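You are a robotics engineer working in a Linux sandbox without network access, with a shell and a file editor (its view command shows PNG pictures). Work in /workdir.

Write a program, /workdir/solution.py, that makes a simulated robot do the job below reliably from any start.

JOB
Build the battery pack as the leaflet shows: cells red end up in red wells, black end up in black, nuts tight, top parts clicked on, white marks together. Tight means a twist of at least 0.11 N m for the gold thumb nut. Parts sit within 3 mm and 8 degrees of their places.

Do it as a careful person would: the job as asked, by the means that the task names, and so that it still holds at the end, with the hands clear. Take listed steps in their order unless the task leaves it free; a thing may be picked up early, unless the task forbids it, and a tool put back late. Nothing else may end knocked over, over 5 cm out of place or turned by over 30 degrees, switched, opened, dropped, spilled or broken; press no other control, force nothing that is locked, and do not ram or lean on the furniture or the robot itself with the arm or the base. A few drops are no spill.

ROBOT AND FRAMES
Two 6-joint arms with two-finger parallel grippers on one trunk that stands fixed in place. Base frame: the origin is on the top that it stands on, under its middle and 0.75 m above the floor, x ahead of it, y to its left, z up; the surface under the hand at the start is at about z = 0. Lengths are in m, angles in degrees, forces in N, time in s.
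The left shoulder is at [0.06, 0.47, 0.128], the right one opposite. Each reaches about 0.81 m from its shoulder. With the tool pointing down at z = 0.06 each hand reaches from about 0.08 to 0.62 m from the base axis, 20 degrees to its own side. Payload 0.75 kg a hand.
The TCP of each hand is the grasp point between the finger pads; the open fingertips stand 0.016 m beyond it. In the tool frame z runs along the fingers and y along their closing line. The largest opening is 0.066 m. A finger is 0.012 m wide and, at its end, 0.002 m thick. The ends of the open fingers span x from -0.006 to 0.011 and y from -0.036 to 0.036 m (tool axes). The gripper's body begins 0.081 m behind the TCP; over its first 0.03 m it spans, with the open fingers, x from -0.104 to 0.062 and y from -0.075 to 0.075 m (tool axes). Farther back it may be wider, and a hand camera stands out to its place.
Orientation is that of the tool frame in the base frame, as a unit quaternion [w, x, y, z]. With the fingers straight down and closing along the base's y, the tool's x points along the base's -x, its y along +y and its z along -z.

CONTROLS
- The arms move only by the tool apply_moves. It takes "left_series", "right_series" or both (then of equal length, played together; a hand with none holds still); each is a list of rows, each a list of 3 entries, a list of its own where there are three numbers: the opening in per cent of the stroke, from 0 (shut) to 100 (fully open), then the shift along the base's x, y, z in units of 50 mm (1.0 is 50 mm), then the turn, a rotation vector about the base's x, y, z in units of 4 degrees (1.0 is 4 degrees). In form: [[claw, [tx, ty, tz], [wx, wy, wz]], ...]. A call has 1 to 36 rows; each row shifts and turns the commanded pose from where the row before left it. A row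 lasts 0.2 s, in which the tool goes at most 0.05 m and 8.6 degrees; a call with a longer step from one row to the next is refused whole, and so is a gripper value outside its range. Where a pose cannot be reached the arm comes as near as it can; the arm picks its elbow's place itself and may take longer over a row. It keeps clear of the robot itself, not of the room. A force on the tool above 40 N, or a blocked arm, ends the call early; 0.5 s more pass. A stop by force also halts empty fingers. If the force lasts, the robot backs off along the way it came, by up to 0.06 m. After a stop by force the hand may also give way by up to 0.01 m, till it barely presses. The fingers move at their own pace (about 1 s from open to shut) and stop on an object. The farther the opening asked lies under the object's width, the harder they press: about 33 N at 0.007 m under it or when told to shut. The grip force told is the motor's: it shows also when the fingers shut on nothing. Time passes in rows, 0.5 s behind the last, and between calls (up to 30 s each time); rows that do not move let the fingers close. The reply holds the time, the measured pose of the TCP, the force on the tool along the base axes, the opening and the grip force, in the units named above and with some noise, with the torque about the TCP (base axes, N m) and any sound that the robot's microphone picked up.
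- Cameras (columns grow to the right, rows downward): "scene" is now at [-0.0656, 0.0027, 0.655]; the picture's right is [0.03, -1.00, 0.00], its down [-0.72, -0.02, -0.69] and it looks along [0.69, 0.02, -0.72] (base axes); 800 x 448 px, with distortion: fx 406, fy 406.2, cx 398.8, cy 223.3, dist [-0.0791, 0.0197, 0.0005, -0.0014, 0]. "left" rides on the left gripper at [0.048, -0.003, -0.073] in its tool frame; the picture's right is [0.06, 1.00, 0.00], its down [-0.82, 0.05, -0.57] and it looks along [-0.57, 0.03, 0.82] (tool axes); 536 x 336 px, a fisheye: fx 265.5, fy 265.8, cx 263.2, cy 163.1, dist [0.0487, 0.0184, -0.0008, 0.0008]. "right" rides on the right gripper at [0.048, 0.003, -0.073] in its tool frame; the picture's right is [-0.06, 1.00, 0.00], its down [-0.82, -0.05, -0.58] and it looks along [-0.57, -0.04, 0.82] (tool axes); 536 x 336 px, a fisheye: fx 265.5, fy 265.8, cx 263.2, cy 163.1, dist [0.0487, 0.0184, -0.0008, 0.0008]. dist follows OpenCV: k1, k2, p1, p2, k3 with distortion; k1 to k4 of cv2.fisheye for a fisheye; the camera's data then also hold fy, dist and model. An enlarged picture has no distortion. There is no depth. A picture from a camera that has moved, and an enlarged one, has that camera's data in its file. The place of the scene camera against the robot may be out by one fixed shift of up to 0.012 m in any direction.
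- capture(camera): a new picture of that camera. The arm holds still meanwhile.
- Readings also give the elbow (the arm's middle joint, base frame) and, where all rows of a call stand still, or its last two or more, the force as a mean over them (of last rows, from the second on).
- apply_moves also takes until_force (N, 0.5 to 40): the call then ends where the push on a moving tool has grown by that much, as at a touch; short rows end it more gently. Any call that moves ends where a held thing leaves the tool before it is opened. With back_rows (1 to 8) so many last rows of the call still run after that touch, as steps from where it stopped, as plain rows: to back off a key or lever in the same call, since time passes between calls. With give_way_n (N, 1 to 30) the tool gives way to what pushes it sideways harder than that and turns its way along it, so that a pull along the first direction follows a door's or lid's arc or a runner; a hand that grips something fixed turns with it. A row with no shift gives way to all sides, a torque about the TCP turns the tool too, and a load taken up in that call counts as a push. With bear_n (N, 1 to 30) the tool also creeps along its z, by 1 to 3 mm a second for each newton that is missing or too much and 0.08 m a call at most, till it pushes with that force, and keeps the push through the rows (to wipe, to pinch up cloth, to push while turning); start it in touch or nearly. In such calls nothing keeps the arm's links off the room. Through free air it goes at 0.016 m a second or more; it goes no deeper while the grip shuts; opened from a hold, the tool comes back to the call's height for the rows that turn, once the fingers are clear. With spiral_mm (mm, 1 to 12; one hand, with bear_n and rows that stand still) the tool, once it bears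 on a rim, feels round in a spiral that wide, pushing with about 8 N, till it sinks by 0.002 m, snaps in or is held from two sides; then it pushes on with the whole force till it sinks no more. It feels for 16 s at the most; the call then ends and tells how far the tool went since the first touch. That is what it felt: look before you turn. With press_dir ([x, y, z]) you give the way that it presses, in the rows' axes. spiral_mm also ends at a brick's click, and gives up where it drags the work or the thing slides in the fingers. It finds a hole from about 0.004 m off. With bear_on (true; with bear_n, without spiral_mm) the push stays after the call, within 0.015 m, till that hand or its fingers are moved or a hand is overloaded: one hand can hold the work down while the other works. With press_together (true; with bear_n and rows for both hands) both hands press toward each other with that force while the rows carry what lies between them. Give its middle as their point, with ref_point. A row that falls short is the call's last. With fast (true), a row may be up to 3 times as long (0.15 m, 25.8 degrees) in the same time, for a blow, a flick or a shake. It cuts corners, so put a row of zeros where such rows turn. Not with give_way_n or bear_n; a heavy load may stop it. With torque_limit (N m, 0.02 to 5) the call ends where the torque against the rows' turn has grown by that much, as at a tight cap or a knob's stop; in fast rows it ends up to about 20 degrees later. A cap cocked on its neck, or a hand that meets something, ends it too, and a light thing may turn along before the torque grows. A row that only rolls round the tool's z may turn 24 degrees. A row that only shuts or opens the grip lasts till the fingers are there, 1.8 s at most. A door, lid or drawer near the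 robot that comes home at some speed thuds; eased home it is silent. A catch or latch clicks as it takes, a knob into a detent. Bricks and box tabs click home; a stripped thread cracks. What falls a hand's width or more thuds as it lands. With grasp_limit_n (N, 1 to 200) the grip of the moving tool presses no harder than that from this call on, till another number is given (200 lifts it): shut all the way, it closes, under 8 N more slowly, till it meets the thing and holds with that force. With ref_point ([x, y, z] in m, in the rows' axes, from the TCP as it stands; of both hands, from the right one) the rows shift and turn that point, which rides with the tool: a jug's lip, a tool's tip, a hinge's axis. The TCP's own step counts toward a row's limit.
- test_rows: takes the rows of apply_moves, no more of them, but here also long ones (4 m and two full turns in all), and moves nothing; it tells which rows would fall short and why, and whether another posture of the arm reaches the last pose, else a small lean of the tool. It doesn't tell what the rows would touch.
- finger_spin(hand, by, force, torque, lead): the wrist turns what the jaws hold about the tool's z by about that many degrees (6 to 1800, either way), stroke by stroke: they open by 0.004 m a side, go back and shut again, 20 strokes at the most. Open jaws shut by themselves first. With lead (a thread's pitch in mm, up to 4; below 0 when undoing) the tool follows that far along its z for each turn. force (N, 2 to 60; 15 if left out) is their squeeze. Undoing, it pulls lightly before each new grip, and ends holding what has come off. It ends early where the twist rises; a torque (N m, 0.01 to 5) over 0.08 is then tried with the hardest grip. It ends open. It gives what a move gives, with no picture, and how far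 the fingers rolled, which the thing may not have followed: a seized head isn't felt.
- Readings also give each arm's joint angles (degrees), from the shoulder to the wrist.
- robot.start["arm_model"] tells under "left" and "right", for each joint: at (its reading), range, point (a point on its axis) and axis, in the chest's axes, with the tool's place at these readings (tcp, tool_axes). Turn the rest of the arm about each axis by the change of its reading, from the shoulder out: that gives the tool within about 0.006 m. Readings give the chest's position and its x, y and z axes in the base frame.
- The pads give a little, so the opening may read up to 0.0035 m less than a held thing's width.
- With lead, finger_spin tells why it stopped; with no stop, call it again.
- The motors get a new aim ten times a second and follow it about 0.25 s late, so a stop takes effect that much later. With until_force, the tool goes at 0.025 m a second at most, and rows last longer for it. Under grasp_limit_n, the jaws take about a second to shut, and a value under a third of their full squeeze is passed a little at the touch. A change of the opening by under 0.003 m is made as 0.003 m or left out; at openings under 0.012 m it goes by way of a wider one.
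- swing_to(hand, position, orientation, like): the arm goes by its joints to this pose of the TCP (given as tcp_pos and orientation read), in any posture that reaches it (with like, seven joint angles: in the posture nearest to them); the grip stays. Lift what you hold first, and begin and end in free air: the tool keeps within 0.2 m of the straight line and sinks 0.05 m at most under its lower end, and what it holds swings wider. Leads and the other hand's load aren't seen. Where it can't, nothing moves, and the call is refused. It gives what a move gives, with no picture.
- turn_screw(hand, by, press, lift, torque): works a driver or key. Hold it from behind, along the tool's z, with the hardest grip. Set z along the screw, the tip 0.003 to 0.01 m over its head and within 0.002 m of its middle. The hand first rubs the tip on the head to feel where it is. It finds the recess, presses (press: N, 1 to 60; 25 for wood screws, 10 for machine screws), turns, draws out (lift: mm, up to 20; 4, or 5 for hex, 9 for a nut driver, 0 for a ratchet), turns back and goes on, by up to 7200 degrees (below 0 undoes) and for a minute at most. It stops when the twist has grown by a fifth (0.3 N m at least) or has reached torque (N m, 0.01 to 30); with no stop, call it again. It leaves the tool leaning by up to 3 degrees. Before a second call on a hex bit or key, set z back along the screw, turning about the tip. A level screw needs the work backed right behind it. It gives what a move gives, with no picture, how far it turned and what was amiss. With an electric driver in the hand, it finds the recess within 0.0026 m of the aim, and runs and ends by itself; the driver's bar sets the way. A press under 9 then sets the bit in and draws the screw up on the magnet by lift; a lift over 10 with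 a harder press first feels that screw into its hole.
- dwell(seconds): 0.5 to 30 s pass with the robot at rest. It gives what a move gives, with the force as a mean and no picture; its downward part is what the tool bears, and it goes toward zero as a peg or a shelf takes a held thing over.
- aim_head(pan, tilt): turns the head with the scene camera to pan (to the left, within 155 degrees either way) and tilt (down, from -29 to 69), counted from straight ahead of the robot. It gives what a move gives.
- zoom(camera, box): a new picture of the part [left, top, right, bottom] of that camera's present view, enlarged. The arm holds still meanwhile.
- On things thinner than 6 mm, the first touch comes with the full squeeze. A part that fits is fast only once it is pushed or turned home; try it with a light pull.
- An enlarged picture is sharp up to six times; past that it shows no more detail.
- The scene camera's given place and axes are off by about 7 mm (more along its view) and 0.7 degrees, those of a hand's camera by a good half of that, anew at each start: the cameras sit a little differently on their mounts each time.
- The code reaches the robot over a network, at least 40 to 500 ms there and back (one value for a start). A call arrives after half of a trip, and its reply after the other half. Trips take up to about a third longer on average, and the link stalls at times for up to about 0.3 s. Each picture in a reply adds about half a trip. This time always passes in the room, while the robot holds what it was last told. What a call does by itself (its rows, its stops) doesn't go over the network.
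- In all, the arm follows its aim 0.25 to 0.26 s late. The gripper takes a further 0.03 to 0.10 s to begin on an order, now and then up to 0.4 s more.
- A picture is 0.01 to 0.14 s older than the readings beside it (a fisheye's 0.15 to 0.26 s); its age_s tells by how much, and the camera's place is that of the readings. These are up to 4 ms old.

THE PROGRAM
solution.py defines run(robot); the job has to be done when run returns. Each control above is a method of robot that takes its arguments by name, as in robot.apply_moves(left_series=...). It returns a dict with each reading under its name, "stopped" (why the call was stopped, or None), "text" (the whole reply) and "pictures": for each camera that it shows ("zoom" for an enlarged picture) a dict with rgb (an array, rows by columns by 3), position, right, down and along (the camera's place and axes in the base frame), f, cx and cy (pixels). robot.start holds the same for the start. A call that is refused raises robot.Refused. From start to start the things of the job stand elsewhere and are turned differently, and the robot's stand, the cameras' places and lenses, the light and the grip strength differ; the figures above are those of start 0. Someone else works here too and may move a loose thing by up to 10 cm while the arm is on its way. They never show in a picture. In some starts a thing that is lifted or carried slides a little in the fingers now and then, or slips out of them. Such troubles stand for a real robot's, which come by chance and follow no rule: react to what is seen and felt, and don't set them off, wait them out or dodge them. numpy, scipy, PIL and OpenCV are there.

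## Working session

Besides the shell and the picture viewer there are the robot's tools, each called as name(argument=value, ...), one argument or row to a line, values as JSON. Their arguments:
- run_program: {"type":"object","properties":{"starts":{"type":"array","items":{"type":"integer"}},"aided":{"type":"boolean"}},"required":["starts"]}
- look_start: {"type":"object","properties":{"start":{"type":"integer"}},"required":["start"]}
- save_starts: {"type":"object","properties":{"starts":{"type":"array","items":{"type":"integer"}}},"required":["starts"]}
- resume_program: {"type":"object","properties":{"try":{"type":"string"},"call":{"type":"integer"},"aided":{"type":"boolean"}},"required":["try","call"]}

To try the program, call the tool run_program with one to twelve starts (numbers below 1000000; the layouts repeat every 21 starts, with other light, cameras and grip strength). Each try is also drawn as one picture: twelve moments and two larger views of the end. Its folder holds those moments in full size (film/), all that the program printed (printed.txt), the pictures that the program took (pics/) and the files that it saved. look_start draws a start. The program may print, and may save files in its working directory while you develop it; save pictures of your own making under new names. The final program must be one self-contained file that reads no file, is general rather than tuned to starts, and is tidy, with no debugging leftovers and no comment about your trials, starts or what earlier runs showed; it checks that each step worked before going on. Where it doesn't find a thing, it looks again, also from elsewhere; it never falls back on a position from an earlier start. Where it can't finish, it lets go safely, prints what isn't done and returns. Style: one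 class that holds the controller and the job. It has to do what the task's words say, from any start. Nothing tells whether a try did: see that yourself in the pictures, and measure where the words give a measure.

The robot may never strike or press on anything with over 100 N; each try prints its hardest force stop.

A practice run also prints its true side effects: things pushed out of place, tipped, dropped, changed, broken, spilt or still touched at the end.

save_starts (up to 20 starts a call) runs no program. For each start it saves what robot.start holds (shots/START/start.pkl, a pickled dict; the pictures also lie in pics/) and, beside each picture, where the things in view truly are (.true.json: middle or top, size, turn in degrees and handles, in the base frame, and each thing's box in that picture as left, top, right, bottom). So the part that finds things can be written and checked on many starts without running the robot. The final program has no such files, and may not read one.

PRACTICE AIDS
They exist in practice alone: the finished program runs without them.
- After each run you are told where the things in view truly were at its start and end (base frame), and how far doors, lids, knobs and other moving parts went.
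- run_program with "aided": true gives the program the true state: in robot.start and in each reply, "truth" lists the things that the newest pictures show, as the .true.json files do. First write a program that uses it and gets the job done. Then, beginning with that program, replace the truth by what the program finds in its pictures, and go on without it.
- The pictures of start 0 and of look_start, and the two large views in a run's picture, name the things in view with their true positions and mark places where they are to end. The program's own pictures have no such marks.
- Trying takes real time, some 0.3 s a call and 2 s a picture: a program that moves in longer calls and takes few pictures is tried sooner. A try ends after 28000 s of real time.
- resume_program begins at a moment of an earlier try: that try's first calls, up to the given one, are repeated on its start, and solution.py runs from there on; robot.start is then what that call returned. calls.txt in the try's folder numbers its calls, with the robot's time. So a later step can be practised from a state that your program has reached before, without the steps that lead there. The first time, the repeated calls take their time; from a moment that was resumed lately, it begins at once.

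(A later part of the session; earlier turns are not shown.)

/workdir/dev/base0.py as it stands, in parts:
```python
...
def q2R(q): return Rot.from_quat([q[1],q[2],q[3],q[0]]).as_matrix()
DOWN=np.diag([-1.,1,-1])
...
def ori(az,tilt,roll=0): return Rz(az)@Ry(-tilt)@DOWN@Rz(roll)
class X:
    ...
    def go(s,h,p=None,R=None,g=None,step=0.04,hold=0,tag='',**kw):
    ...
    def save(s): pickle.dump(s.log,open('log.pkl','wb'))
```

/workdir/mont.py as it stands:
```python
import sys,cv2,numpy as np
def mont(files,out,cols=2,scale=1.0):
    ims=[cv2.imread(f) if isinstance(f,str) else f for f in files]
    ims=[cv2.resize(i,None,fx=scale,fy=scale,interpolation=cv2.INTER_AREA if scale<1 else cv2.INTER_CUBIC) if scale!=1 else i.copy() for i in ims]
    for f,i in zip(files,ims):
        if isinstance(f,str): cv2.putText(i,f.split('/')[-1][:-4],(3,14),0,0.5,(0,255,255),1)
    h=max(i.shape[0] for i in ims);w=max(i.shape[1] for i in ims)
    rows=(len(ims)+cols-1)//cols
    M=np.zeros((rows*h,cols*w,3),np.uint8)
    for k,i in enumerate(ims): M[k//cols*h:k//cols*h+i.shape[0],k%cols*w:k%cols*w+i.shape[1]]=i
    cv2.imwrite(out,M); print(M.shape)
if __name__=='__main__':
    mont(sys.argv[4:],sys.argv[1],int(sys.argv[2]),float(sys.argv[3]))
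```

```bash
cd /workdir; d=$(ls -d runs/*|tail -1); ls $d; cut -c1-230 $d/printed.txt | sed 's/  */ /g'
```

```text
calls.txt
film
film.png
log.pkl
pics
printed.txt
solution.py
arr t 6.5 p [402.2 152.5 202.2] err [2.2 2.5 2.2] [0.07 0.28 0.21] F [-0.5, 0.4, 3.5] [0.25, 0.16, -0.04] q [42.2, 2.4, 0.0, 97.2, 1.8, 50.7, -3.4] o 0.066 0.1
zero t 7.2 p [402.6 152.3 201.5] err [2.6 2.3 1.5] [0.07 0.28 0.21] F [-0.8, 1.0, 3.4] [0.29, 0.18, -0.04] q [42.2, 2.5, 0.0, 97.2, 1.9, 50.6, -3.4] o 0.066 0.1
zero t 8.0 p [402.5 152.3 201.3] err [2.5 2.3 1.3] [0.07 0.28 0.21] F [-0.5, 2.1, 3.2] [0.27, 0.21, -0.02] q [42.2, 2.5, 0.0, 97.2, 1.9, 50.6, -3.4] o 0.066 0.0
zero t 8.7 p [402.5 152.2 201.2] err [2.5 2.2 1.2] [0.07 0.28 0.21] F [-0.4, 1.2, 3.7] [0.27, 0.2, 0.0] q [42.2, 2.5, 0.0, 97.2, 1.9, 50.6, -3.4] o 0.066 0.1
zero t 9.5 p [402.5 152.2 201.1] err [2.5 2.2 1.1] [0.07 0.28 0.21] F [-1.2, 1.9, 2.5] [0.26, 0.16, -0.03] q [42.2, 2.5, 0.0, 97.3, 1.9, 50.5, -3.4] o 0.066 0.1
ax0 1 t 10.2 p [402.5 152.2 201.1] err [1.5 2.2 1.1] [0.07 0.28 0.21] F [-1.3, 1.2, 2.4] [0.25, 0.16, -0.04] q [42.3, 2.5, 0.0, 97.3, 1.9, 50.5, -3.4] o 0.066 0.1
ax0 1 t 11.0 p [402.3 152. 201. ] err [0.3 2. 1. ] [-0.02 0.28 0.04] F [-1.7, 0.8, 3.4] [0.23, 0.1, 0.0] q [42.3, 2.5, 0.0, 97.3, 1.9, 50.5, -3.5] o 0.066 0.0
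ax0 1 t 11.7 p [402.2 151.8 200. ] err [-0.8 1.8 0. ] [0.13 0.34 0.06] F [-4.0, 3.4, 0.1] [0.2, 0.08, -0.01] q [42.3, 2.6, 0.0, 97.3, 2.0, 50.5, -3.6] o 0.066 0.1
ax0 1 t 12.5 p [403.5 152.4 198.9] err [-0.5 2.4 -1.1] [ 0.09 0.47 -0.08] F [-6.6, 5.3, -1.2] [0.14, -0.03, -0.01] q [42.1, 2.8, 0.0, 97.3, 2.2, 50.5, -3.9] o 0.066 0.1
ax0 1 t 13.2 p [403.8 152.4 198.1] err [-1.2 2.4 -1.9] [ 0.14 0.58 -0.1 ] F [-9.7, 7.8, -4.5] [-0.07, -0.23, 0.0] q [42.0, 2.9, 0.0, 97.2, 2.2, 50.5, -4.0] o 0.066 0.0
ax0 1 t 14.0 p [404.2 152.5 197.6] err [-1.8 2.5 -2.4] [ 0.25 0.56 -0.03] F [-9.6, 6.9, -4.1] [0.02, -0.1, -0.01] q [41.9, 3.0, 0.0, 97.2, 2.3, 50.5, -4.1] o 0.066 0.2
ax0 -1 t 14.8 p [404.5 152.2 197.3] err [-0.5 2.2 -2.7] [ 0.25 0.56 -0.03] F [-5.3, 5.7, -2.0] [0.08, 0.16, 0.01] q [41.9, 3.0, 0.0, 97.1, 2.3, 50.5, -4.0] o 0.066 0.2
ax0 -1 t 15.5 p [404.4 152. 197.3] err [ 0.4 2. -2.7] [0.16 0.72 0.04] F [-1.7, 3.9, -0.5] [0.1, 0.2, 0.01] q [42.0, 3.0, 0.0, 97.1, 2.3, 50.5, -3.9] o 0.066 0.0
ax0 -1 t 16.3 p [403.4 151.4 197.5] err [ 0.4 1.4 -2.5] [0.16 0.72 0.04] F [-0.3, -0.2, 1.2] [0.09, 0.22, -0.01] q [42.1, 3.0, 0.0, 97.1, 2.2, 50.5, -3.7] o 0.066 0.1
ax0 -1 t 17.0 p [403.2 151.2 197.5] err [ 1.2 1.2 -2.5] [0.16 0.72 0.04] F [2.8, -1.4, 2.8] [0.15, 0.34, -0.01] q [42.2, 3.0, 0.0, 97.1, 2.2, 50.5, -3.7] o 0.066 0.0
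ax0 -1 t 17.8 p [402.5 150.6 197.4] err [ 1.5 0.6 -2.6] [0.16 0.72 0.04] F [5.4, -3.6, 3.0] [0.18, 0.32, 0.01] q [42.4, 3.0, 0.0, 97.2, 2.1, 50.5, -3.5] o 0.066 0.1
ax0 -1 t 18.6 p [402.2 150.4 196.7] err [ 2.2 0.4 -3.3] [0.16 0.72 0.04] F [6.7, -5.3, 5.1] [0.19, 0.32, 0.02] q [42.4, 3.0, 0.0, 97.3, 2.0, 50.4, -3.4] o 0.066 0.1
ax1 1 t 19.3 p [401.4 150.6 194.8] err [ 1.4 -0.4 -5.2] [ 0.19 0.71 -0.06] F [7.1, -6.0, 2.6] [0.14, 0.14, 0.0] q [42.4, 3.0, 0.0, 97.6, 2.0, 50.2, -3.4] o 0.066 0.0
ax1 1 t 20.1 p [401.1 150.9 194.2] err [ 1.1 -1.1 -5.8] [ 0.48 0.83 -0.03] F [7.0, -8.7, 3.8] [0.27, 0.15, -0.04] q [42.4, 3.0, 0.0, 97.7, 2.0, 50.2, -3.5] o 0.066 0.1
ax1 1 t 20.8 p [401.8 152.1 193.7] err [ 1.8 -0.9 -6.3] [ 0.48 0.83 -0.03] F [8.5, -9.0, 2.4] [0.23, 0.09, -0.02] q [42.2, 3.0, 0.0, 97.8, 2.1, 50.2, -3.7] o 0.066 0.1
ax1 1 t 21.6 p [401.6 152.6 193. ] err [ 1.6 -1.4 -7. ] [ 0.55 0.92 -0.15] F [10.9, -9.7, 2.7] [0.2, 0.04, 0.0] q [42.2, 3.0, 0.0, 97.9, 2.1, 50.2, -3.8] o 0.066 0.0
ax1 1 t 22.3 p [401.7 153.1 192.6] err [ 1.7 -1.9 -7.4] [ 0.53 0.96 -0. ] F [10.0, -8.7, 1.6] [0.18, 0.06, -0.03] q [42.1, 3.0, 0.0, 98.0, 2.2, 50.2, -3.9] o 0.066 0.0
ax1 1 t 23.1 p [401.3 154.1 192.2] err [ 1.3 -1.9 -7.8] [0.68 1.02 0.01] F [10.6, -10.5, 2.6] [0.18, 0.07, 0.0] q [42.0, 2.9, 0.0, 98.2, 2.2, 50.2, -4.0] o 0.066 0.0
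ax1 -1 t 23.8 p [401.3 154.2 192.2] err [ 1.3 -0.8 -7.8] [0.68 1.02 0.01] F [7.5, -7.3, 0.1] [0.07, -0.03, -0.01] q [42.0, 2.9, 0.0, 98.2, 2.2, 50.2, -4.0] o 0.066 0.0
ax1 -1 t 24.6 p [401.2 154.2 192.2] err [ 1.2 0.2 -7.8] [ 0.6 1.05 -0.11] F [6.0, -5.1, -1.7] [-0.02, 0.03, -0.01] q [42.0, 2.8, 0.0, 98.2, 2.2, 50.2, -3.9] o 0.066 0.1
ax1 -1 t 25.3 p [401.1 154.1 192.3] err [ 1.1 1.1 -7.7] [0.51 0.97 0.1 ] F [3.1, -3.2, -1.6] [-0.13, 0.03, -0.01] q [42.1, 2.8, 0.0, 98.2, 2.2, 50.2, -3.8] o 0.066 0.0
ax1 -1 t 26.1 p [400.5 153.3 192.4] err [ 0.5 1.3 -7.6] [0.51 0.97 0.1 ] F [0.3, -0.4, -2.8] [-0.19, -0.04, 0.03] q [42.2, 2.8, 0.0, 98.2, 2.1, 50.2, -3.6] o 0.066 0.1
ax1 -1 t 26.9 p [400.3 153. 192.6] err [ 0.3 2. -7.4] [ 0.57 1.06 -0.01] F [-1.5, 2.7, -5.6] [-0.23, -0.12, -0.01] q [42.3, 2.8, 0.0, 98.2, 2.1, 50.2, -3.5] o 0.066 0.0
ax1 -1 t 27.6 p [399.5 152.1 192.8] err [-0.5 2.1 -7.2] [ 0.57 1.06 -0.01] F [1.1, -0.8, -0.7] [-0.02, 0.11, 0.02] q [42.5, 2.8, 0.0, 98.2, 2.0, 50.2, -3.3] o 0.066 0.0
ax2 1 t 28.4 p [399.5 152. 192.9] err [-0.5 2. -8.1] [ 0.57 1.06 -0.01] F [0.1, 0.9, -4.3] [-0.25, -0.12, 0.0] q [42.5, 2.8, 0.0, 98.2, 2.0, 50.2, -3.3] o 0.066 0.0
ax2 1 t 29.1 p [399.1 152.3 192.9] err [-0.9 2.3 -9.1] [ 0.57 1.06 -0.01] F [-2.2, 3.0, -5.7] [-0.32, -0.22, 0.01] q [42.5, 2.8, 0.0, 98.1, 2.0, 50.4, -3.3] o 0.066 0.0
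ax2 1 t 29.9 p [399.4 152. 194.5] err [-0.6 2. -8.5] [ 0.57 1.06 -0.01] F [-3.4, 4.6, -6.4] [-0.31, -0.17, 0.03] q [42.5, 2.8, 0.0, 97.8, 2.0, 50.6, -3.3] o 0.066 0.0
ax2 1 t 30.6 p [399.5 152. 194.7] err [-0.5 2. -9.3] [ 0.57 1.06 -0.01] F [-2.5, 3.8, -5.3] [-0.32, -0.2, 0.0] q [42.5, 2.8, 0.0, 97.8, 2.0, 50.6, -3.3] o 0.066 0.1
ax2 1 t 31.4 p [399.3 151.7 196.1] err [-0.7 1.7 -8.9] [ 0.57 1.06 -0.01] F [-3.8, 3.1, -6.8] [-0.29, -0.25, -0.01] q [42.5, 2.8, 0.0, 97.5, 2.0, 51.0, -3.3] o 0.066 0.1
ax2 1 t 32.1 p [399.3 151.6 197.3] err [-0.7 1.6 -8.7] [ 0.57 1.06 -0.01] F [-3.9, 3.1, -7.2] [-0.27, -0.2, 0.03] q [42.5, 2.8, 0.0, 97.3, 2.0, 51.2, -3.3] o 0.066 0.0
ax2 -1 t 32.9 p [399.4 151.6 197.5] err [-0.6 1.6 -7.5] [ 0.57 1.06 -0.01] F [-2.1, 1.8, -4.3] [-0.11, -0.05, -0.02] q [42.5, 2.8, 0.0, 97.3, 2.0, 51.2, -3.3] o 0.066 0.0
ax2 -1 t 33.7 p [399.6 151.4 197.8] err [-0.4 1.4 -6.2] [ 0.57 1.06 -0.01] F [1.8, -1.0, 0.9] [0.16, 0.29, -0.02] q [42.5, 2.7, 0.0, 97.3, 1.9, 51.1, -3.3] o 0.066 0.2
ax2 -1 t 34.4 p [400. 151.2 197.8] err [ 0. 1.2 -5.2] [ 0.38 0.87 -0.06] F [3.4, -3.1, 0.0] [0.21, 0.31, 0.0] q [42.5, 2.7, 0.0, 97.3, 1.9, 51.0, -3.3] o 0.066 0.1
ax2 -1 t 35.2 p [400.1 150.5 198.3] err [ 0.1 0.5 -3.7] [ 0.33 0.77 -0.05] F [4.6, -3.8, 3.0] [0.2, 0.28, 0.0] q [42.6, 2.7, 0.0, 97.3, 1.9, 50.9, -3.2] o 0.066 0.0
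ax2 -1 t 35.9 p [400.7 150. 198.6] err [ 0.7 0. -2.4] [0.12 0.61 0.05] F [5.2, -5.0, 5.3] [0.27, 0.3, 0.03] q [42.6, 2.7, 0.0, 97.3, 1.9, 50.6, -3.2] o 0.066 0.0
ax2 -1 t 36.7 p [400.7 150.3 197.9] err [ 0.7 0.3 -2.1] [ 0.19 0.71 -0.06] F [6.9, -5.1, 4.4] [0.23, 0.27, -0.04] q [42.6, 2.7, 0.0, 97.5, 1.9, 50.4, -3.2] o 0.066 0.1
dwell t 47.2 p [399.8 150.9 196.5] err [-0.2 0.9 -3.5] [ 0.23 0.81 -0.08] F [4.5, -3.2, 2.2] [0.1, 0.16, 0.03] q [42.6, 2.7, 0.0, 97.8, 1.9, 50.3, -3.2] o 0.066 0.1
real 29.621267080307007
roll 0 t 51.1 p [362.9 0.3 354.8] err [ 2.9 0.3 -5.2] [ 0.75 0.64 -0.13] F [-8.4, 7.7, -2.0] [0.18, -0.09, 0.27] q [45.4, 5.9, 0.0, 96.2, 105.2, 36.2, -108.8] o 0.066 0.1
roll 45 t 53.8 p [361.9 -0.5 354.7] err [ 1.9 -0.5 -5.3] [ 0.69 0.88 -0.75] F [-2.8, 2.3, -0.4] [0.05, -0.06, -0.04] q [45.4, 6.0, 0.0, 96.1, 105.2, 36.7, -153.6] o 0.066 0.1
left hand out of reach, approached as far as the arm can: row 4 (row 4: joint 6 at its end (1 is at the shoulder); short by 0.001 m and 6.0 degrees)
roll 90 t 55.2 p [360.2 -1. 354.3] err [ 0.2 -1. -5.7] [-2.07 21.75 -0.9 ] F [-7.1, 6.9, -3.7] [-0.14, 0.06, -0.17] q [45.4, 6.0, 0.0, 95.6, 103.1, 36.8, -175.6] o 0.066 0.1
left hand out of reach, approached as far as the arm can: row 1 (row 1: joint 6 at its end (1 is at the shoulder); short by 0.001 m and 6.0 degrees)
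roll 135 t 56.0 p [359.9 -1.6 355.9] err [-0.1 -1.6 -4.1] [-8.67 64.88 -0.1 ] F [-8.1, 8.2, -4.4] [-0.14, 0.07, -0.16] q [45.4, 6.0, 0.0, 94.9, 101.2, 36.8, -175.1] o 0.066 0.1
left hand out of reach, approached as far as the arm can: row 1 (row 1: joint 6 at its end (1 is at the shoulder); short by 0.001 m and 6.0 degrees)
roll 170 t 56.9 p [361.7 -1.7 355.6] err [ 1.7 -1.7 -4.4] [-14.37 98.17 1.52] F [-6.1, 6.6, -4.9] [-0.19, 0.11, -0.34] q [45.4, 6.0, 0.0, 94.6, 100.1, 36.3, -175.1] o 0.066 0.0
roll 135 t 59.3 p [361.6 -1.8 358.8] err [ 1.6 -1.8 -1.2] [-14.55 97.16 -0.06] F [-6.3, 5.1, -1.2] [0.15, -0.1, 0.2] q [45.2, 6.3, 0.0, 94.4, 101.8, 37.4, -142.6] o 0.0 26.1
roll 90 t 61.9 p [362.9 -1.7 364.1] err [ 2.9 -1.7 4.1] [-16.13 96.91 -1.17] F [1.5, -1.1, 3.7] [0.09, -0.11, -0.12] q [45.2, 6.3, 0.0, 94.5, 104.8, 37.6, -100.0] o 0.0 25.6
roll 0 t 65.7 p [365.2 -3.2 355.3] err [ 5.2 -3.2 -4.7] [-17.9 97.16 0.69] F [6.1, -7.8, -0.1] [0.05, 0.11, 0.35] q [46.0, 6.3, 0.0, 96.1, 108.1, 35.1, -13.0] o 0.0 25.7
roll -45 t 68.4 p [364.9 -4.1 349.9] err [ 4.9 -4.1 -10.1] [-17.21 97.93 2.37] F [4.9, -4.1, -2.4] [-0.14, 0.05, -0.19] q [46.3, 6.2, 0.0, 96.1, 105.9, 33.8, 34.3] o 0.0 26.0
roll -90 t 71.0 p [364.1 -4.6 348.5] err [ 4.1 -4.6 -11.5] [-15.9 98.12 3.46] F [-1.9, 0.7, -4.8] [-0.07, 0.06, 0.12] q [46.3, 6.2, 0.0, 95.4, 102.2, 33.4, 82.8] o 0.0 25.8
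roll -135 t 73.6 p [363.3 -3.5 348.2] err [ 3.3 -3.5 -11.8] [-14.93 98.08 3.15] F [-2.4, 1.1, -5.3] [0.01, 0.09, 0.34] q [46.0, 6.1, 0.0, 95.3, 100.8, 34.3, 128.9] o 0.0 25.4
real 53.84055995941162
```

```bash
cd /workdir; python3 mont.py v/a.png 2 1 $(ls runs/005_start0/pics/*zoom.png | sed -n '1p;2p;3p;6p;7p;8p;9p;10p')
cat > dev/kin0.py <<'E'
import numpy as np
from scipy.spatial.transform import Rotation as Rot
L1=np.hypot(0.3,0.05955);A1=np.arctan2(0.05955,0.3);L2=0.3;L3=0.2
SH={'left':np.array([0.06,0.47,0.128]),'right':np.array([0.06,-0.47,0.128])}
def rz(a):c,s=np.cos(a),np.sin(a);return np.array([[c,-s,0],[s,c,0],[0,0,1]])
def ry(a):c,s=np.cos(a),np.sin(a);return np.array([[c,0,s],[0,1,0],[-s,0,c]])
def fk(h,q):
    R=rz(q[0]);p=SH[h];P=[p];Ax=[R[:,2]]
    R=R@ry(q[1]);P.append(p);Ax.append(R[:,1]);p=p+R@[0.05955,0,0.3]
    R=R@ry(q[2]);P.append(p);Ax.append(R[:,1]);p=p+R[:,2]*L2
    R=R@rz(q[3]);P.append(p);Ax.append(R[:,2])
    R=R@ry(q[4]);P.append(p);Ax.append(R[:,1])
    R=R@rz(q[5]);P.append(p);Ax.append(R[:,2]);p=p+R[:,2]*L3
    Ax=np.array(Ax);J=np.vstack([np.cross(Ax,p-np.array(P)).T,Ax.T])
    return p,R,J
def ik(h,p,R,near=None):
    w=p-L3*R[:,2]-SH[h];d=np.linalg.norm(w)
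    if d>=L1+L2: return None
    a=np.arctan2(w[1],w[0]);e=np.arccos((d*d-L1*L1-L2*L2)/(2*L1*L2))
    s=np.arctan2(np.hypot(w[0],w[1]),w[2])-np.arctan2(L2*np.sin(e),L1+L2*np.cos(e))-A1
    e+=A1
    M=(rz(a)@ry(s+e)).T@R
    q=np.array([a,s,e,np.arctan2(M[1,2],M[0,2]),np.arccos(np.clip(M[2,2],-1,1)),np.arctan2(M[2,1],-M[2,0])])
    return q
def qread(h,j):
    j=np.radians([j[0],j[1],j[3],j[4],j[5],j[6]])
    return j*([-1,1,1,-1,1,-1] if h=='left' else 1)
E
cat > dev/a1.py <<'E'
from base0 import *; from kin0 import *
L=pickle.load(open('../runs/005_start0/log.pkl','rb'))
h='left';D=[];T=[]
for d in L:
    if 'left_tcp_pos' not in d or d['t']<6.4 or d['t']>54: continue
    p=np.array(d[h+'_tcp_pos']);R=q2R(d[h+'_orientation'])
    q=ik(h,p,R);qr=qread(h,d[h+'_joint angles']);qc=ik(h,*d['cmd'][h])
    pp,RR,J=fk(h,qr)
    tau=J.T@np.r_[d[h+'_wrist_force'],d[h+'_moment']]
    print(np.degrees(q-qr).round(2),np.degrees(qc-qr).round(2),tau.round(2))
    D.append(qc-qr);T.append(tau)
D=np.array(D);T=np.array(T)
for j in range(6): print(j,np.polyfit(D[:,j],T[:,j],1),np.corrcoef(D[:,j],T[:,j])[0,1])
E
cd dev; python3 a1.py | sed 's/  */ /g'
```

```text
(1792, 1600, 3)
[-0.06 -0.06 -0.04 0.02 0.09 -0.16] [-0.59 -0.1 0.52 0.36 -0.69 -0.56] [-0.06 -1.39 -0.95 0.06 0.05 0.07]
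[-0.05 -0.06 -0.03 0.1 0.08 -0.13] [-0.59 -0.2 0.52 0.46 -0.59 -0.56] [ 0.05 -1.35 -0.73 0.11 0.21 0.07]
[-0.06 -0.07 0.01 0.11 0.04 -0.14] [-0.59 -0.2 0.52 0.46 -0.59 -0.56] [ 0.54 -1.29 -0.53 0.24 0.32 0.04]
[-0.07 -0.05 0.01 0.12 0.02 -0.16] [-0.59 -0.2 0.52 0.46 -0.59 -0.56] [ 0.28 -1.48 -0.88 0.14 0.15 0.02]
[-0.07 -0.05 -0.07 0.12 0.11 -0.15] [-0.59 -0.2 0.42 0.46 -0.49 -0.56] [ 0.24 -1.03 -0.21 0.17 0.42 0.06]
[ 0.03 -0.05 -0.07 0.12 0.11 -0.15] [-0.39 -0.07 0.25 0.39 -0.45 -0.43] [-0.04 -0.96 -0.26 0.07 0.36 0.07]
[ 0.07 -0.07 -0. -0.09 0.01 0.03] [-0.28 0.07 0.08 0.32 -0.41 -0.39] [-0.27 -1.49 -0.71 0. 0.21 0.05]
[-0. -0.06 0. 0.14 0.03 -0.2 ] [-0.18 0.11 -0.09 0.36 -0.38 -0.36] [-0.12 -0.23 1.34 0.07 1.1 0.05]
[ 0.09 -0.08 -0.03 -0.07 -0.02 0.09] [-0.27 0.04 -0.26 0.49 -0.34 -0.53] [-0.29 0.04 2.46 0.06 1.66 0.07]
[ 0.04 -0.06 0.04 -0.15 -0. 0.08] [-0.27 0.08 -0.34 0.42 -0.3 -0.49] [-0.4 1.02 4.37 0.03 2.39 0.06]
[-0.07 -0.07 -0. 0.1 0.01 -0.15] [-0.26 0.12 -0.51 0.45 -0.26 -0.46] [-0.68 1.05 4.22 -0.08 2.4 0.05]
[-0.07 0.02 0.04 0.11 -0.03 -0.05] [-0.37 -0.02 -0.24 0.52 -0.3 -0.49] [ 0.29 0.57 2.72 0.08 1.72 -0.04]
[ 0.06 0.06 -0.02 -0.06 0.06 0.04] [-0.37 -0.16 -0.06 0.59 -0.34 -0.53] [ 0.81 0.18 1.29 0.22 0.93 -0.04]
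[-0.01 -0.01 0.03 -0.05 0.07 0.02] [-0.38 -0.29 0.11 0.56 -0.38 -0.46] [-0.17 -0.35 -0.23 -0.14 0.12 -0.04]
[ 0.04 -0.01 0.03 -0.02 0.07 -0.04] [-0.38 -0.43 0.28 0.62 -0.41 -0.59] [ 0.4 -0.75 -1.43 -0. -0.45 -0.06]
[ 0.1 -0.03 -0.03 -0.03 0.04 -0.02] [-0.29 -0.57 0.35 0.59 -0.45 -0.53] [ 0.51 -0.6 -2.28 0.05 -1.06 -0.06]
[ 0.05 -0.02 -0. -0.1 0. 0.02] [-0.39 -0.7 0.42 0.56 -0.39 -0.56] [ 0.35 -1.44 -3.58 -0.02 -1.62 -0.06]
[ 0. -0.08 0.14 -0.12 -0.17 0.1 ] [-0.28 -0.83 0.27 0.48 -0.21 -0.41] [ 0.22 -0.4 -2.96 0.04 -1.68 -0. ]
[-0.07 0. -0.04 0.1 0.11 -0.17] [-0.16 -0.95 0.33 0.41 -0.24 -0.36] [-0.78 -0.75 -3.74 -0.19 -2. 0.07]
[-0.06 -0.04 -0. 0.07 0.01 -0.09] [-0.25 -1.08 0.38 0.43 -0.27 -0.41] [-0.4 -0.09 -3.57 -0.06 -2.17 0.06]
[ 0.02 -0.04 0.01 -0.06 0.03 0.05] [-0.13 -1.2 0.43 0.36 -0.29 -0.36] [ 0.15 -0.15 -4.27 0.11 -2.65 0.05]
[-0.04 -0.07 0.01 0.06 -0.03 -0.17] [-0.11 -1.33 0.49 0.38 -0.32 -0.31] [ 0.16 0.27 -3.54 0.11 -2.31 0.07]
[-0.1 -0.06 -0.04 0.12 0.06 -0.26] [-0.1 -1.35 0.44 0.3 -0.34 -0.26] [-0.24 -0.09 -4.32 -0.06 -2.69 0.04]
[-0.09 -0.07 -0.03 0.11 0.05 -0.24] [-0.21 -1.23 0.29 0.38 -0.32 -0.41] [-0.14 0.64 -2.45 -0. -1.82 0.04]
[-0.03 0. 0.02 -0.09 0.02 0.12] [-0.33 -1. 0.13 0.46 -0.29 -0.46] [ 0.14 1.31 -1.16 0. -1.21 -0.01]
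[ 0. -0.07 0.13 0.06 -0.15 -0.14] [-0.35 -0.88 -0.02 0.53 -0.27 -0.51] [-0.12 0.97 -0.47 -0.15 -0.69 -0.05]
[-0.05 -0.06 0.09 0.06 -0.14 -0.14] [-0.36 -0.75 -0.17 0.51 -0.24 -0.46] [-0.01 1.18 0.82 -0.12 0.03 -0.08]
[ 0.03 0.01 -0.06 -0. 0.07 0.08] [-0.38 -0.63 -0.33 0.58 -0.21 -0.51] [ 0.43 2.17 2.63 0.1 0.8 -0.03]
[ 0.04 0. -0.1 0.01 0.1 0.04] [-0.29 -0.5 -0.48 0.56 -0.19 -0.46] [ 0.1 0.48 0.03 -0.07 -0.1 -0.06]
[ 0.03 0.01 -0.13 0.02 0.12 0.02] [-0.29 -0.53 -0.64 0.56 -0. -0.47] [ 0.34 1.71 1.55 0.03 0.25 -0.04]
[ 0.02 -0.08 0.09 0.03 -0.1 0.01] [-0.29 -0.57 -0.69 0.57 -0.01 -0.47] [ 0.33 2.03 2.7 0.06 0.81 -0.04]
[ 0.02 -0.06 0.05 0.04 0.02 -0.01] [-0.29 -0.6 -0.55 0.57 -0.03 -0.48] [ 0.51 2.27 3.46 0.09 1.26 -0.07]
[ 0.03 -0.05 0. 0.03 0.06 0.01] [-0.29 -0.63 -0.7 0.57 0.16 -0.49] [ 0.49 1.81 2.73 0.11 0.92 -0.04]
[-0.03 -0.09 0.08 0.07 -0.08 -0.08] [-0.29 -0.66 -0.56 0.58 -0.06 -0.49] [-0.17 2.45 3.4 -0.05 1.13 -0. ]
[-0.04 -0.12 0.08 0.09 -0.06 -0.1 ] [-0.29 -0.69 -0.52 0.58 -0.07 -0.5 ] [-0.16 2.68 3.62 -0.08 1.23 -0.05]
[-0.03 -0.11 0.03 0.08 -0.02 -0.09] [-0.29 -0.66 -0.36 0.58 -0.26 -0.49] [-0.08 1.7 2.2 -0.03 0.79 -0. ]
[-0.03 0.03 -0.08 -0.02 0.15 -0.09] [-0.29 -0.53 -0.2 0.47 -0.34 -0.49] [ 0.21 0.04 -0.49 -0.01 -0.12 -0.03]
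[ 0.01 -0.03 0.08 -0.1 -0.12 0.04] [-0.29 -0.5 -0.05 0.47 -0.43 -0.48] [ 0.03 0.69 -0.67 -0.06 -0.43 -0.04]
[ 0.02 0. -0.02 0. -0.06 -0. ] [-0.19 -0.47 0.11 0.47 -0.51 -0.37] [ 0.18 -0.64 -2.19 -0.01 -0.99 -0.03]
[ 0.02 0.01 0. -0.01 -0.04 -0.09] [-0.19 -0.43 0.26 0.46 -0.4 -0.37] [-0.01 -1.56 -3.31 -0.07 -1.37 -0.04]
[ 0.09 0.05 -0.16 -0.13 0.19 0.14] [-0.19 -0.4 0.22 0.46 -0.39 -0.36] [ 0.43 -1.11 -3.32 0.11 -1.57 0.02]
[ 0.09 -0.04 -0.1 -0.19 0.13 0.17] [-0.19 -0.4 -0.08 0.46 -0.29 -0.36] [ 0.38 -0.47 -1.93 0.05 -0.99 -0.05]
[-0.02 -0.03 0.09 -0.05 0. -0.05] [-0.16 -1.53 0.88 0.7 -0.98 -0.93] [ 0.7 0.35 -3.37 -0.19 -1.77 0.09]
[-0.03 -0.13 0.1 -0.25 0. 0.2 ] [-0.43 -0.6 0.28 -1.53 -0.29 1.56] [-1.34 -1.41 1.74 0.64 0.86 0.11]
[ 0.05 -0.02 -0.04 0.13 0.16 -0.17] [-0.43 -0.7 0.38 -1.53 -0.79 1.76] [-0.66 -0.6 0.41 0.23 0.45 0.07]
0 [-12.2714 -0.0198] -0.06620233716567658
1 [-39.3491 -0.2387] -0.2330460413103428
2 [-282.4182 -0.0495] -0.7859456475892223
3 [-11.8049 0.118 ] -0.6417169915601422
4 [81.2612 0.3218] 0.22059153884768037
5 [2.1968 0.0207] 0.32519704531015337
```

View /workdir/v/a.png

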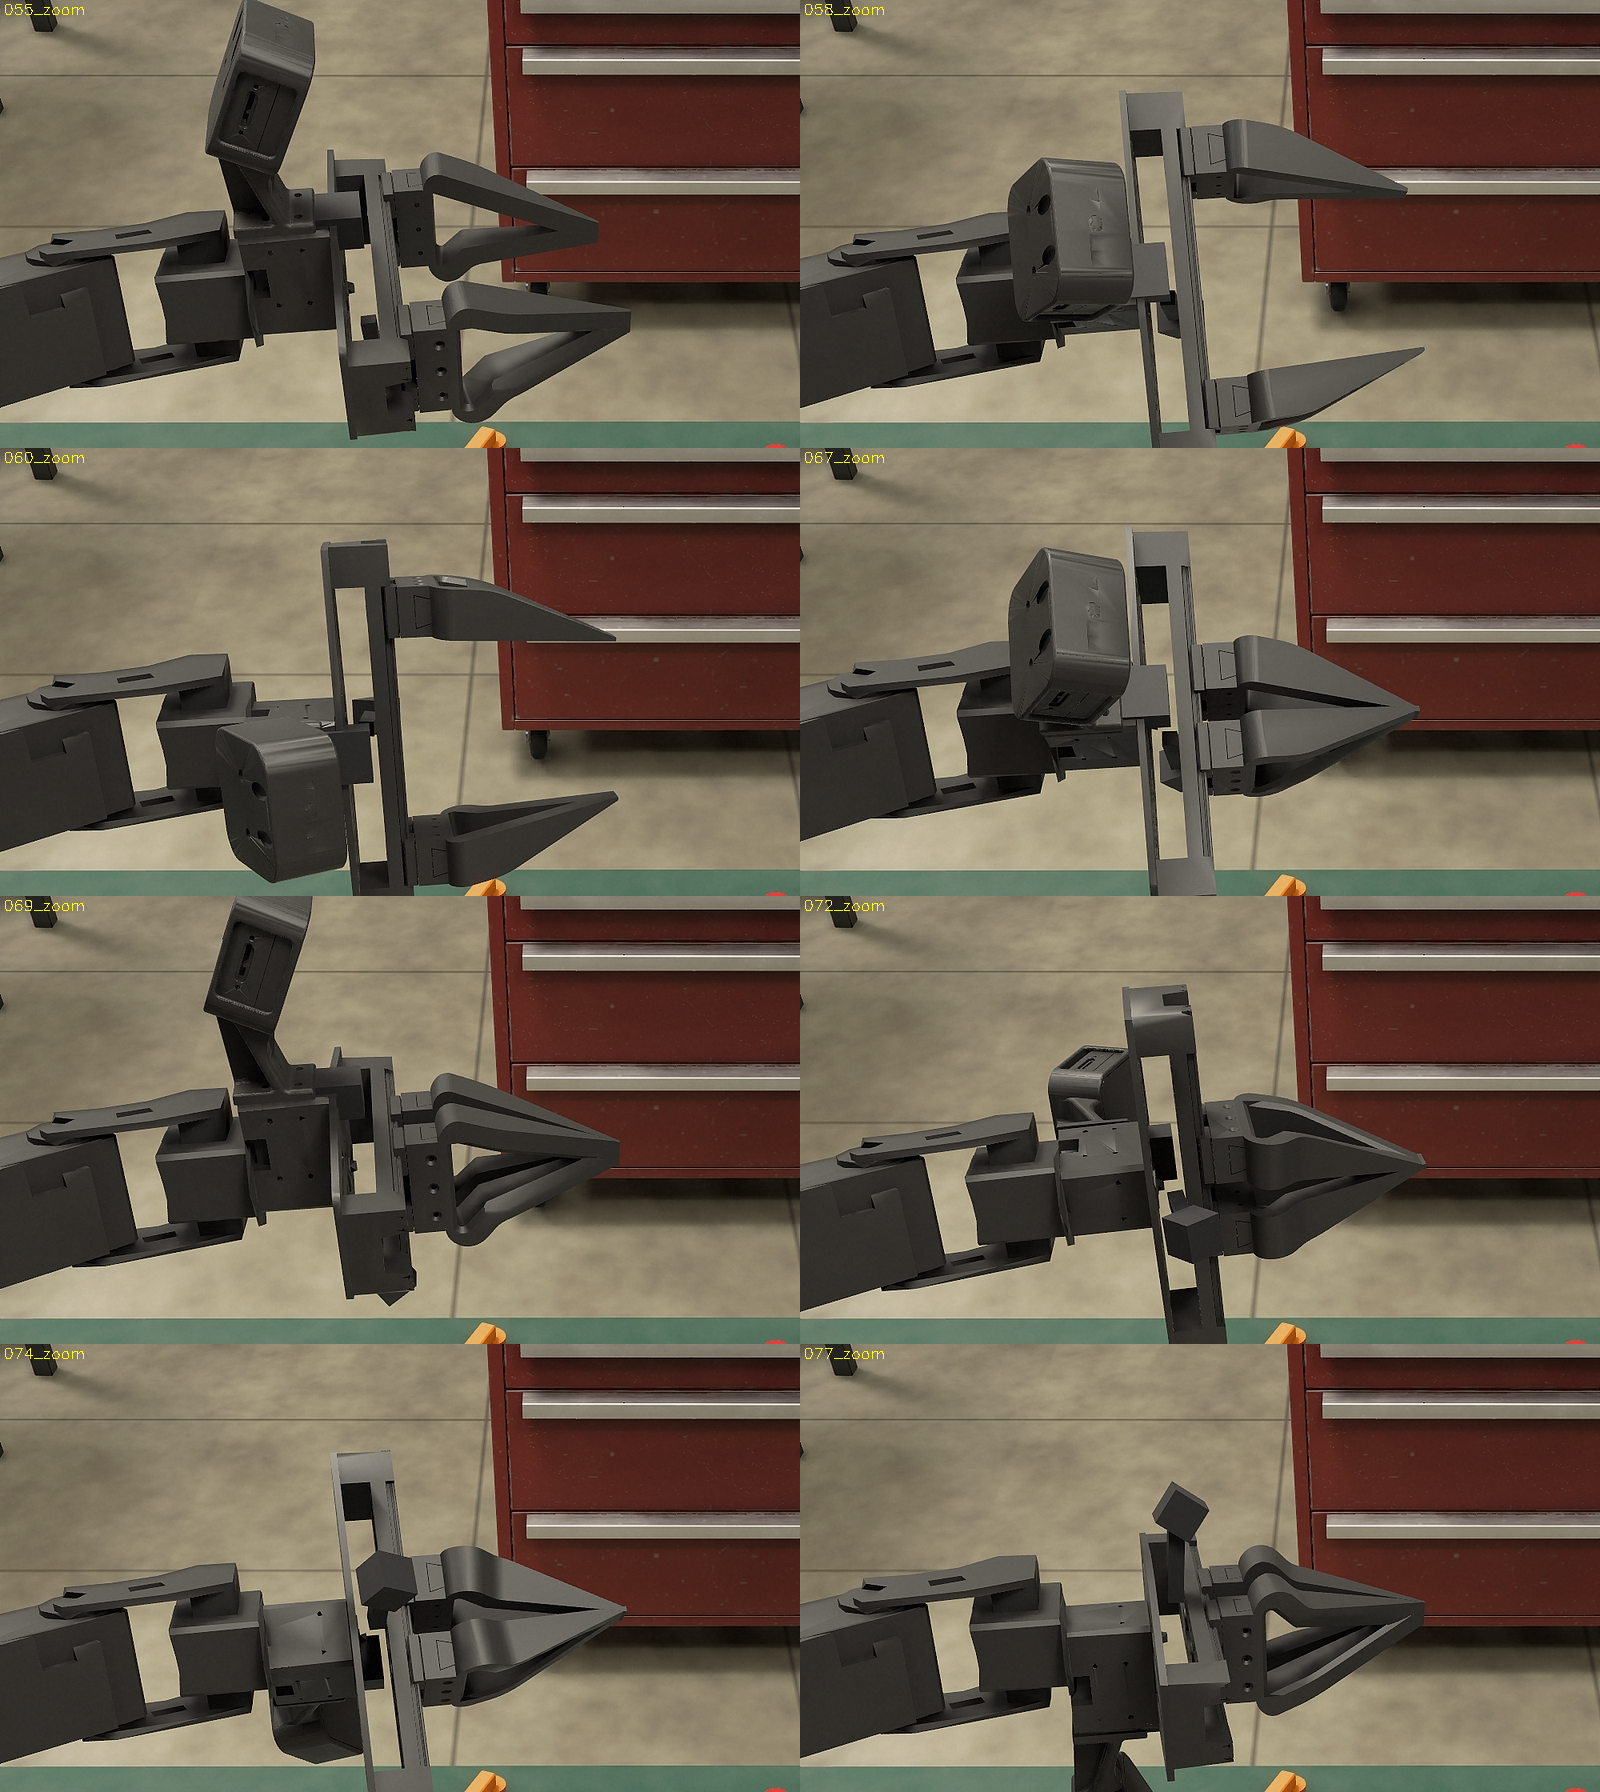

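```bash
cd /workdir/dev; cat > e2.py <<'E'
def run(robot):
    x=X(robot)
    x.go('right',[0.3,-0.6,0.25],DOWN)
    h='left'
    x.go(h,[0.46,0.05,0.2],ori(-45,35),tag='arr')
    q0=ik(h,*x.cmd[h])
    for j in range(6):
        for a in [0.2*i for i in range(1,11)]+[2-0.2*i for i in range(1,21)]+[-2+0.2*i for i in range(1,11)]:
            q=q0.copy();q[j]+=np.radians(a)*(1 if j<3 else 1.5)
            p,R,_=fk(h,q); x.go(h,p,R,tag=f'j{j}')
    for k in range(3):
      for ax in range(3):
        for s in (1,-1,-1,1):
            d=np.zeros(3);d[ax]=s*0.02
            x.go(h,x.cmd[h][0]+d,tag='big')
    x.save()
E
cat base0.py kin0.py e2.py > ../solution.py
```

```text
(no output)
```

run_program(
  starts=[0,1],
)

```text
start 0: the program ran to its end; ended at 216 s after 278 calls; force stops 0; side effects: none; picture: runs/006_start0/film.png
truly, at the start (base frame, m): pack cell middle [0.525, -0.14, 0.038], turned 90.0 degrees; pack cell middle [0.525, -0.195, 0.038], turned 90.0 degrees; pack cell middle [0.476, -0.297, 0.038], turned 104.0 degrees; pack cell middle [0.386, -0.091, 0.038], turned 46.0 degrees; pack cell middle [0.428, -0.188, 0.038], turned 61.0 degrees; pack cell middle [0.422, -0.304, 0.038], turned 133.0 degrees; cell spacer frame middle [0.365, -0.22, 0.022], turned 90.0 degrees; cell link middle [0.466, 0.213, 0.016], turned -84.0 degrees; cell link middle [0.58, 0.068, 0.015], turned -112.0 degrees; cell link middle [0.471, 0.395, 0.016], turned 162.0 degrees; pack cover middle [0.36, 0.28, 0.025], turned 90.0 degrees; gold thumb nut middle [0.495, -0.339, 0.012], turned -142.0 degrees; gold thumb nut middle [0.363, 0.41, 0.012], turned 16.0 degrees; balance module middle [0.363, 0.063, 0.011], turned 92.0 degrees;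 green plug-in fuse middle [0.522, 0.32, 0.01], turned 157.0 degrees; yellow dust cap middle [0.519, 0.414, 0.013], turned 89.0 degrees
truly, at the end (base frame, m): pack cell middle [0.525, -0.14, 0.038], turned 90.0 degrees; pack cell middle [0.525, -0.195, 0.038], turned 90.0 degrees; pack cell middle [0.476, -0.297, 0.038], turned 104.0 degrees; pack cell middle [0.386, -0.091, 0.038], turned 46.0 degrees; pack cell middle [0.428, -0.188, 0.038], turned 61.0 degrees; pack cell middle [0.422, -0.304, 0.038], turned 133.0 degrees; cell spacer frame middle [0.365, -0.22, 0.022], turned 90.0 degrees; cell link middle [0.466, 0.213, 0.016], turned -84.0 degrees; cell link middle [0.58, 0.068, 0.015], turned -112.0 degrees; cell link middle [0.471, 0.395, 0.016], turned 162.0 degrees; pack cover middle [0.36, 0.28, 0.025], turned 90.0 degrees; gold thumb nut middle [0.495, -0.339, 0.012], turned -142.0 degrees; gold thumb nut middle [0.363, 0.41, 0.012], turned 16.0 degrees; balance module middle [0.363, 0.063, 0.011], turned 92.0 degrees; green plug-in fuse middle [0.522, 0.32, 0.01], turned 157.0 degrees; yellow dust cap middle [0.519, 0.414, 0.013], turned 89.0 degrees

start 1: the program ran to its end; ended at 286 s after 278 calls; force stops 0; side effects: none; picture: runs/006_start1/film.png
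truly, at the start (base frame, m): pack cell middle [0.625, -0.14, 0.038], turned 90.0 degrees; pack cell middle [0.625, -0.195, 0.038], turned 90.0 degrees; pack cell middle [0.622, -0.354, 0.038], turned 45.0 degrees; pack cell middle [0.48, -0.1, 0.038], turned -65.0 degrees; pack cell middle [0.565, -0.195, 0.038], turned 90.0 degrees; pack cell middle [0.552, -0.33, 0.038], turned -171.0 degrees; cell spacer frame middle [0.465, -0.22, 0.022], turned 90.0 degrees; cell link middle [0.648, 0.163, 0.016], turned 125.0 degrees; cell link middle [0.593, 0.252, 0.016], turned 163.0 degrees; cell link middle [0.597, 0.339, 0.016], turned -26.0 degrees; pack cover middle [0.547, 0.455, 0.017], turned -7.0 degrees; gold thumb nut middle [0.629, -0.306, 0.012], turned 114.0 degrees; gold thumb nut middle [0.587, 0.401, 0.012], turned -133.0 degrees; balance module middle [0.457, -0.029, 0.011], turned 80.0 degrees; green plug-in fuse middle [0.54, 0.28, 0.021], turned 90.0 degrees; yellow dust cap middle [0.539, 0.37, 0.013], turned -99.0 degrees
truly, at the end (base frame, m): pack cell middle [0.625, -0.14, 0.038], turned 90.0 degrees; pack cell middle [0.625, -0.195, 0.038], turned 90.0 degrees; pack cell middle [0.622, -0.354, 0.038], turned 45.0 degrees; pack cell middle [0.48, -0.1, 0.038], turned -65.0 degrees; pack cell middle [0.565, -0.195, 0.038], turned 90.0 degrees; pack cell middle [0.552, -0.33, 0.038], turned -171.0 degrees; cell spacer frame middle [0.465, -0.22, 0.022], turned 90.0 degrees; cell link middle [0.648, 0.163, 0.016], turned 125.0 degrees; cell link middle [0.593, 0.252, 0.016], turned 163.0 degrees; cell link middle [0.597, 0.339, 0.016], turned -26.0 degrees; pack cover middle [0.547, 0.455, 0.017], turned -7.0 degrees; gold thumb nut middle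 [0.629, -0.306, 0.012], turned 114.0 degrees; gold thumb nut middle [0.587, 0.401, 0.012], turned -133.0 degrees; balance module middle [0.457, -0.029, 0.011], turned 80.0 degrees; green plug-in fuse middle [0.54, 0.28, 0.021], turned 90.0 degrees; yellow dust cap middle [0.539, 0.37, 0.013], turned -99.0 degrees
```

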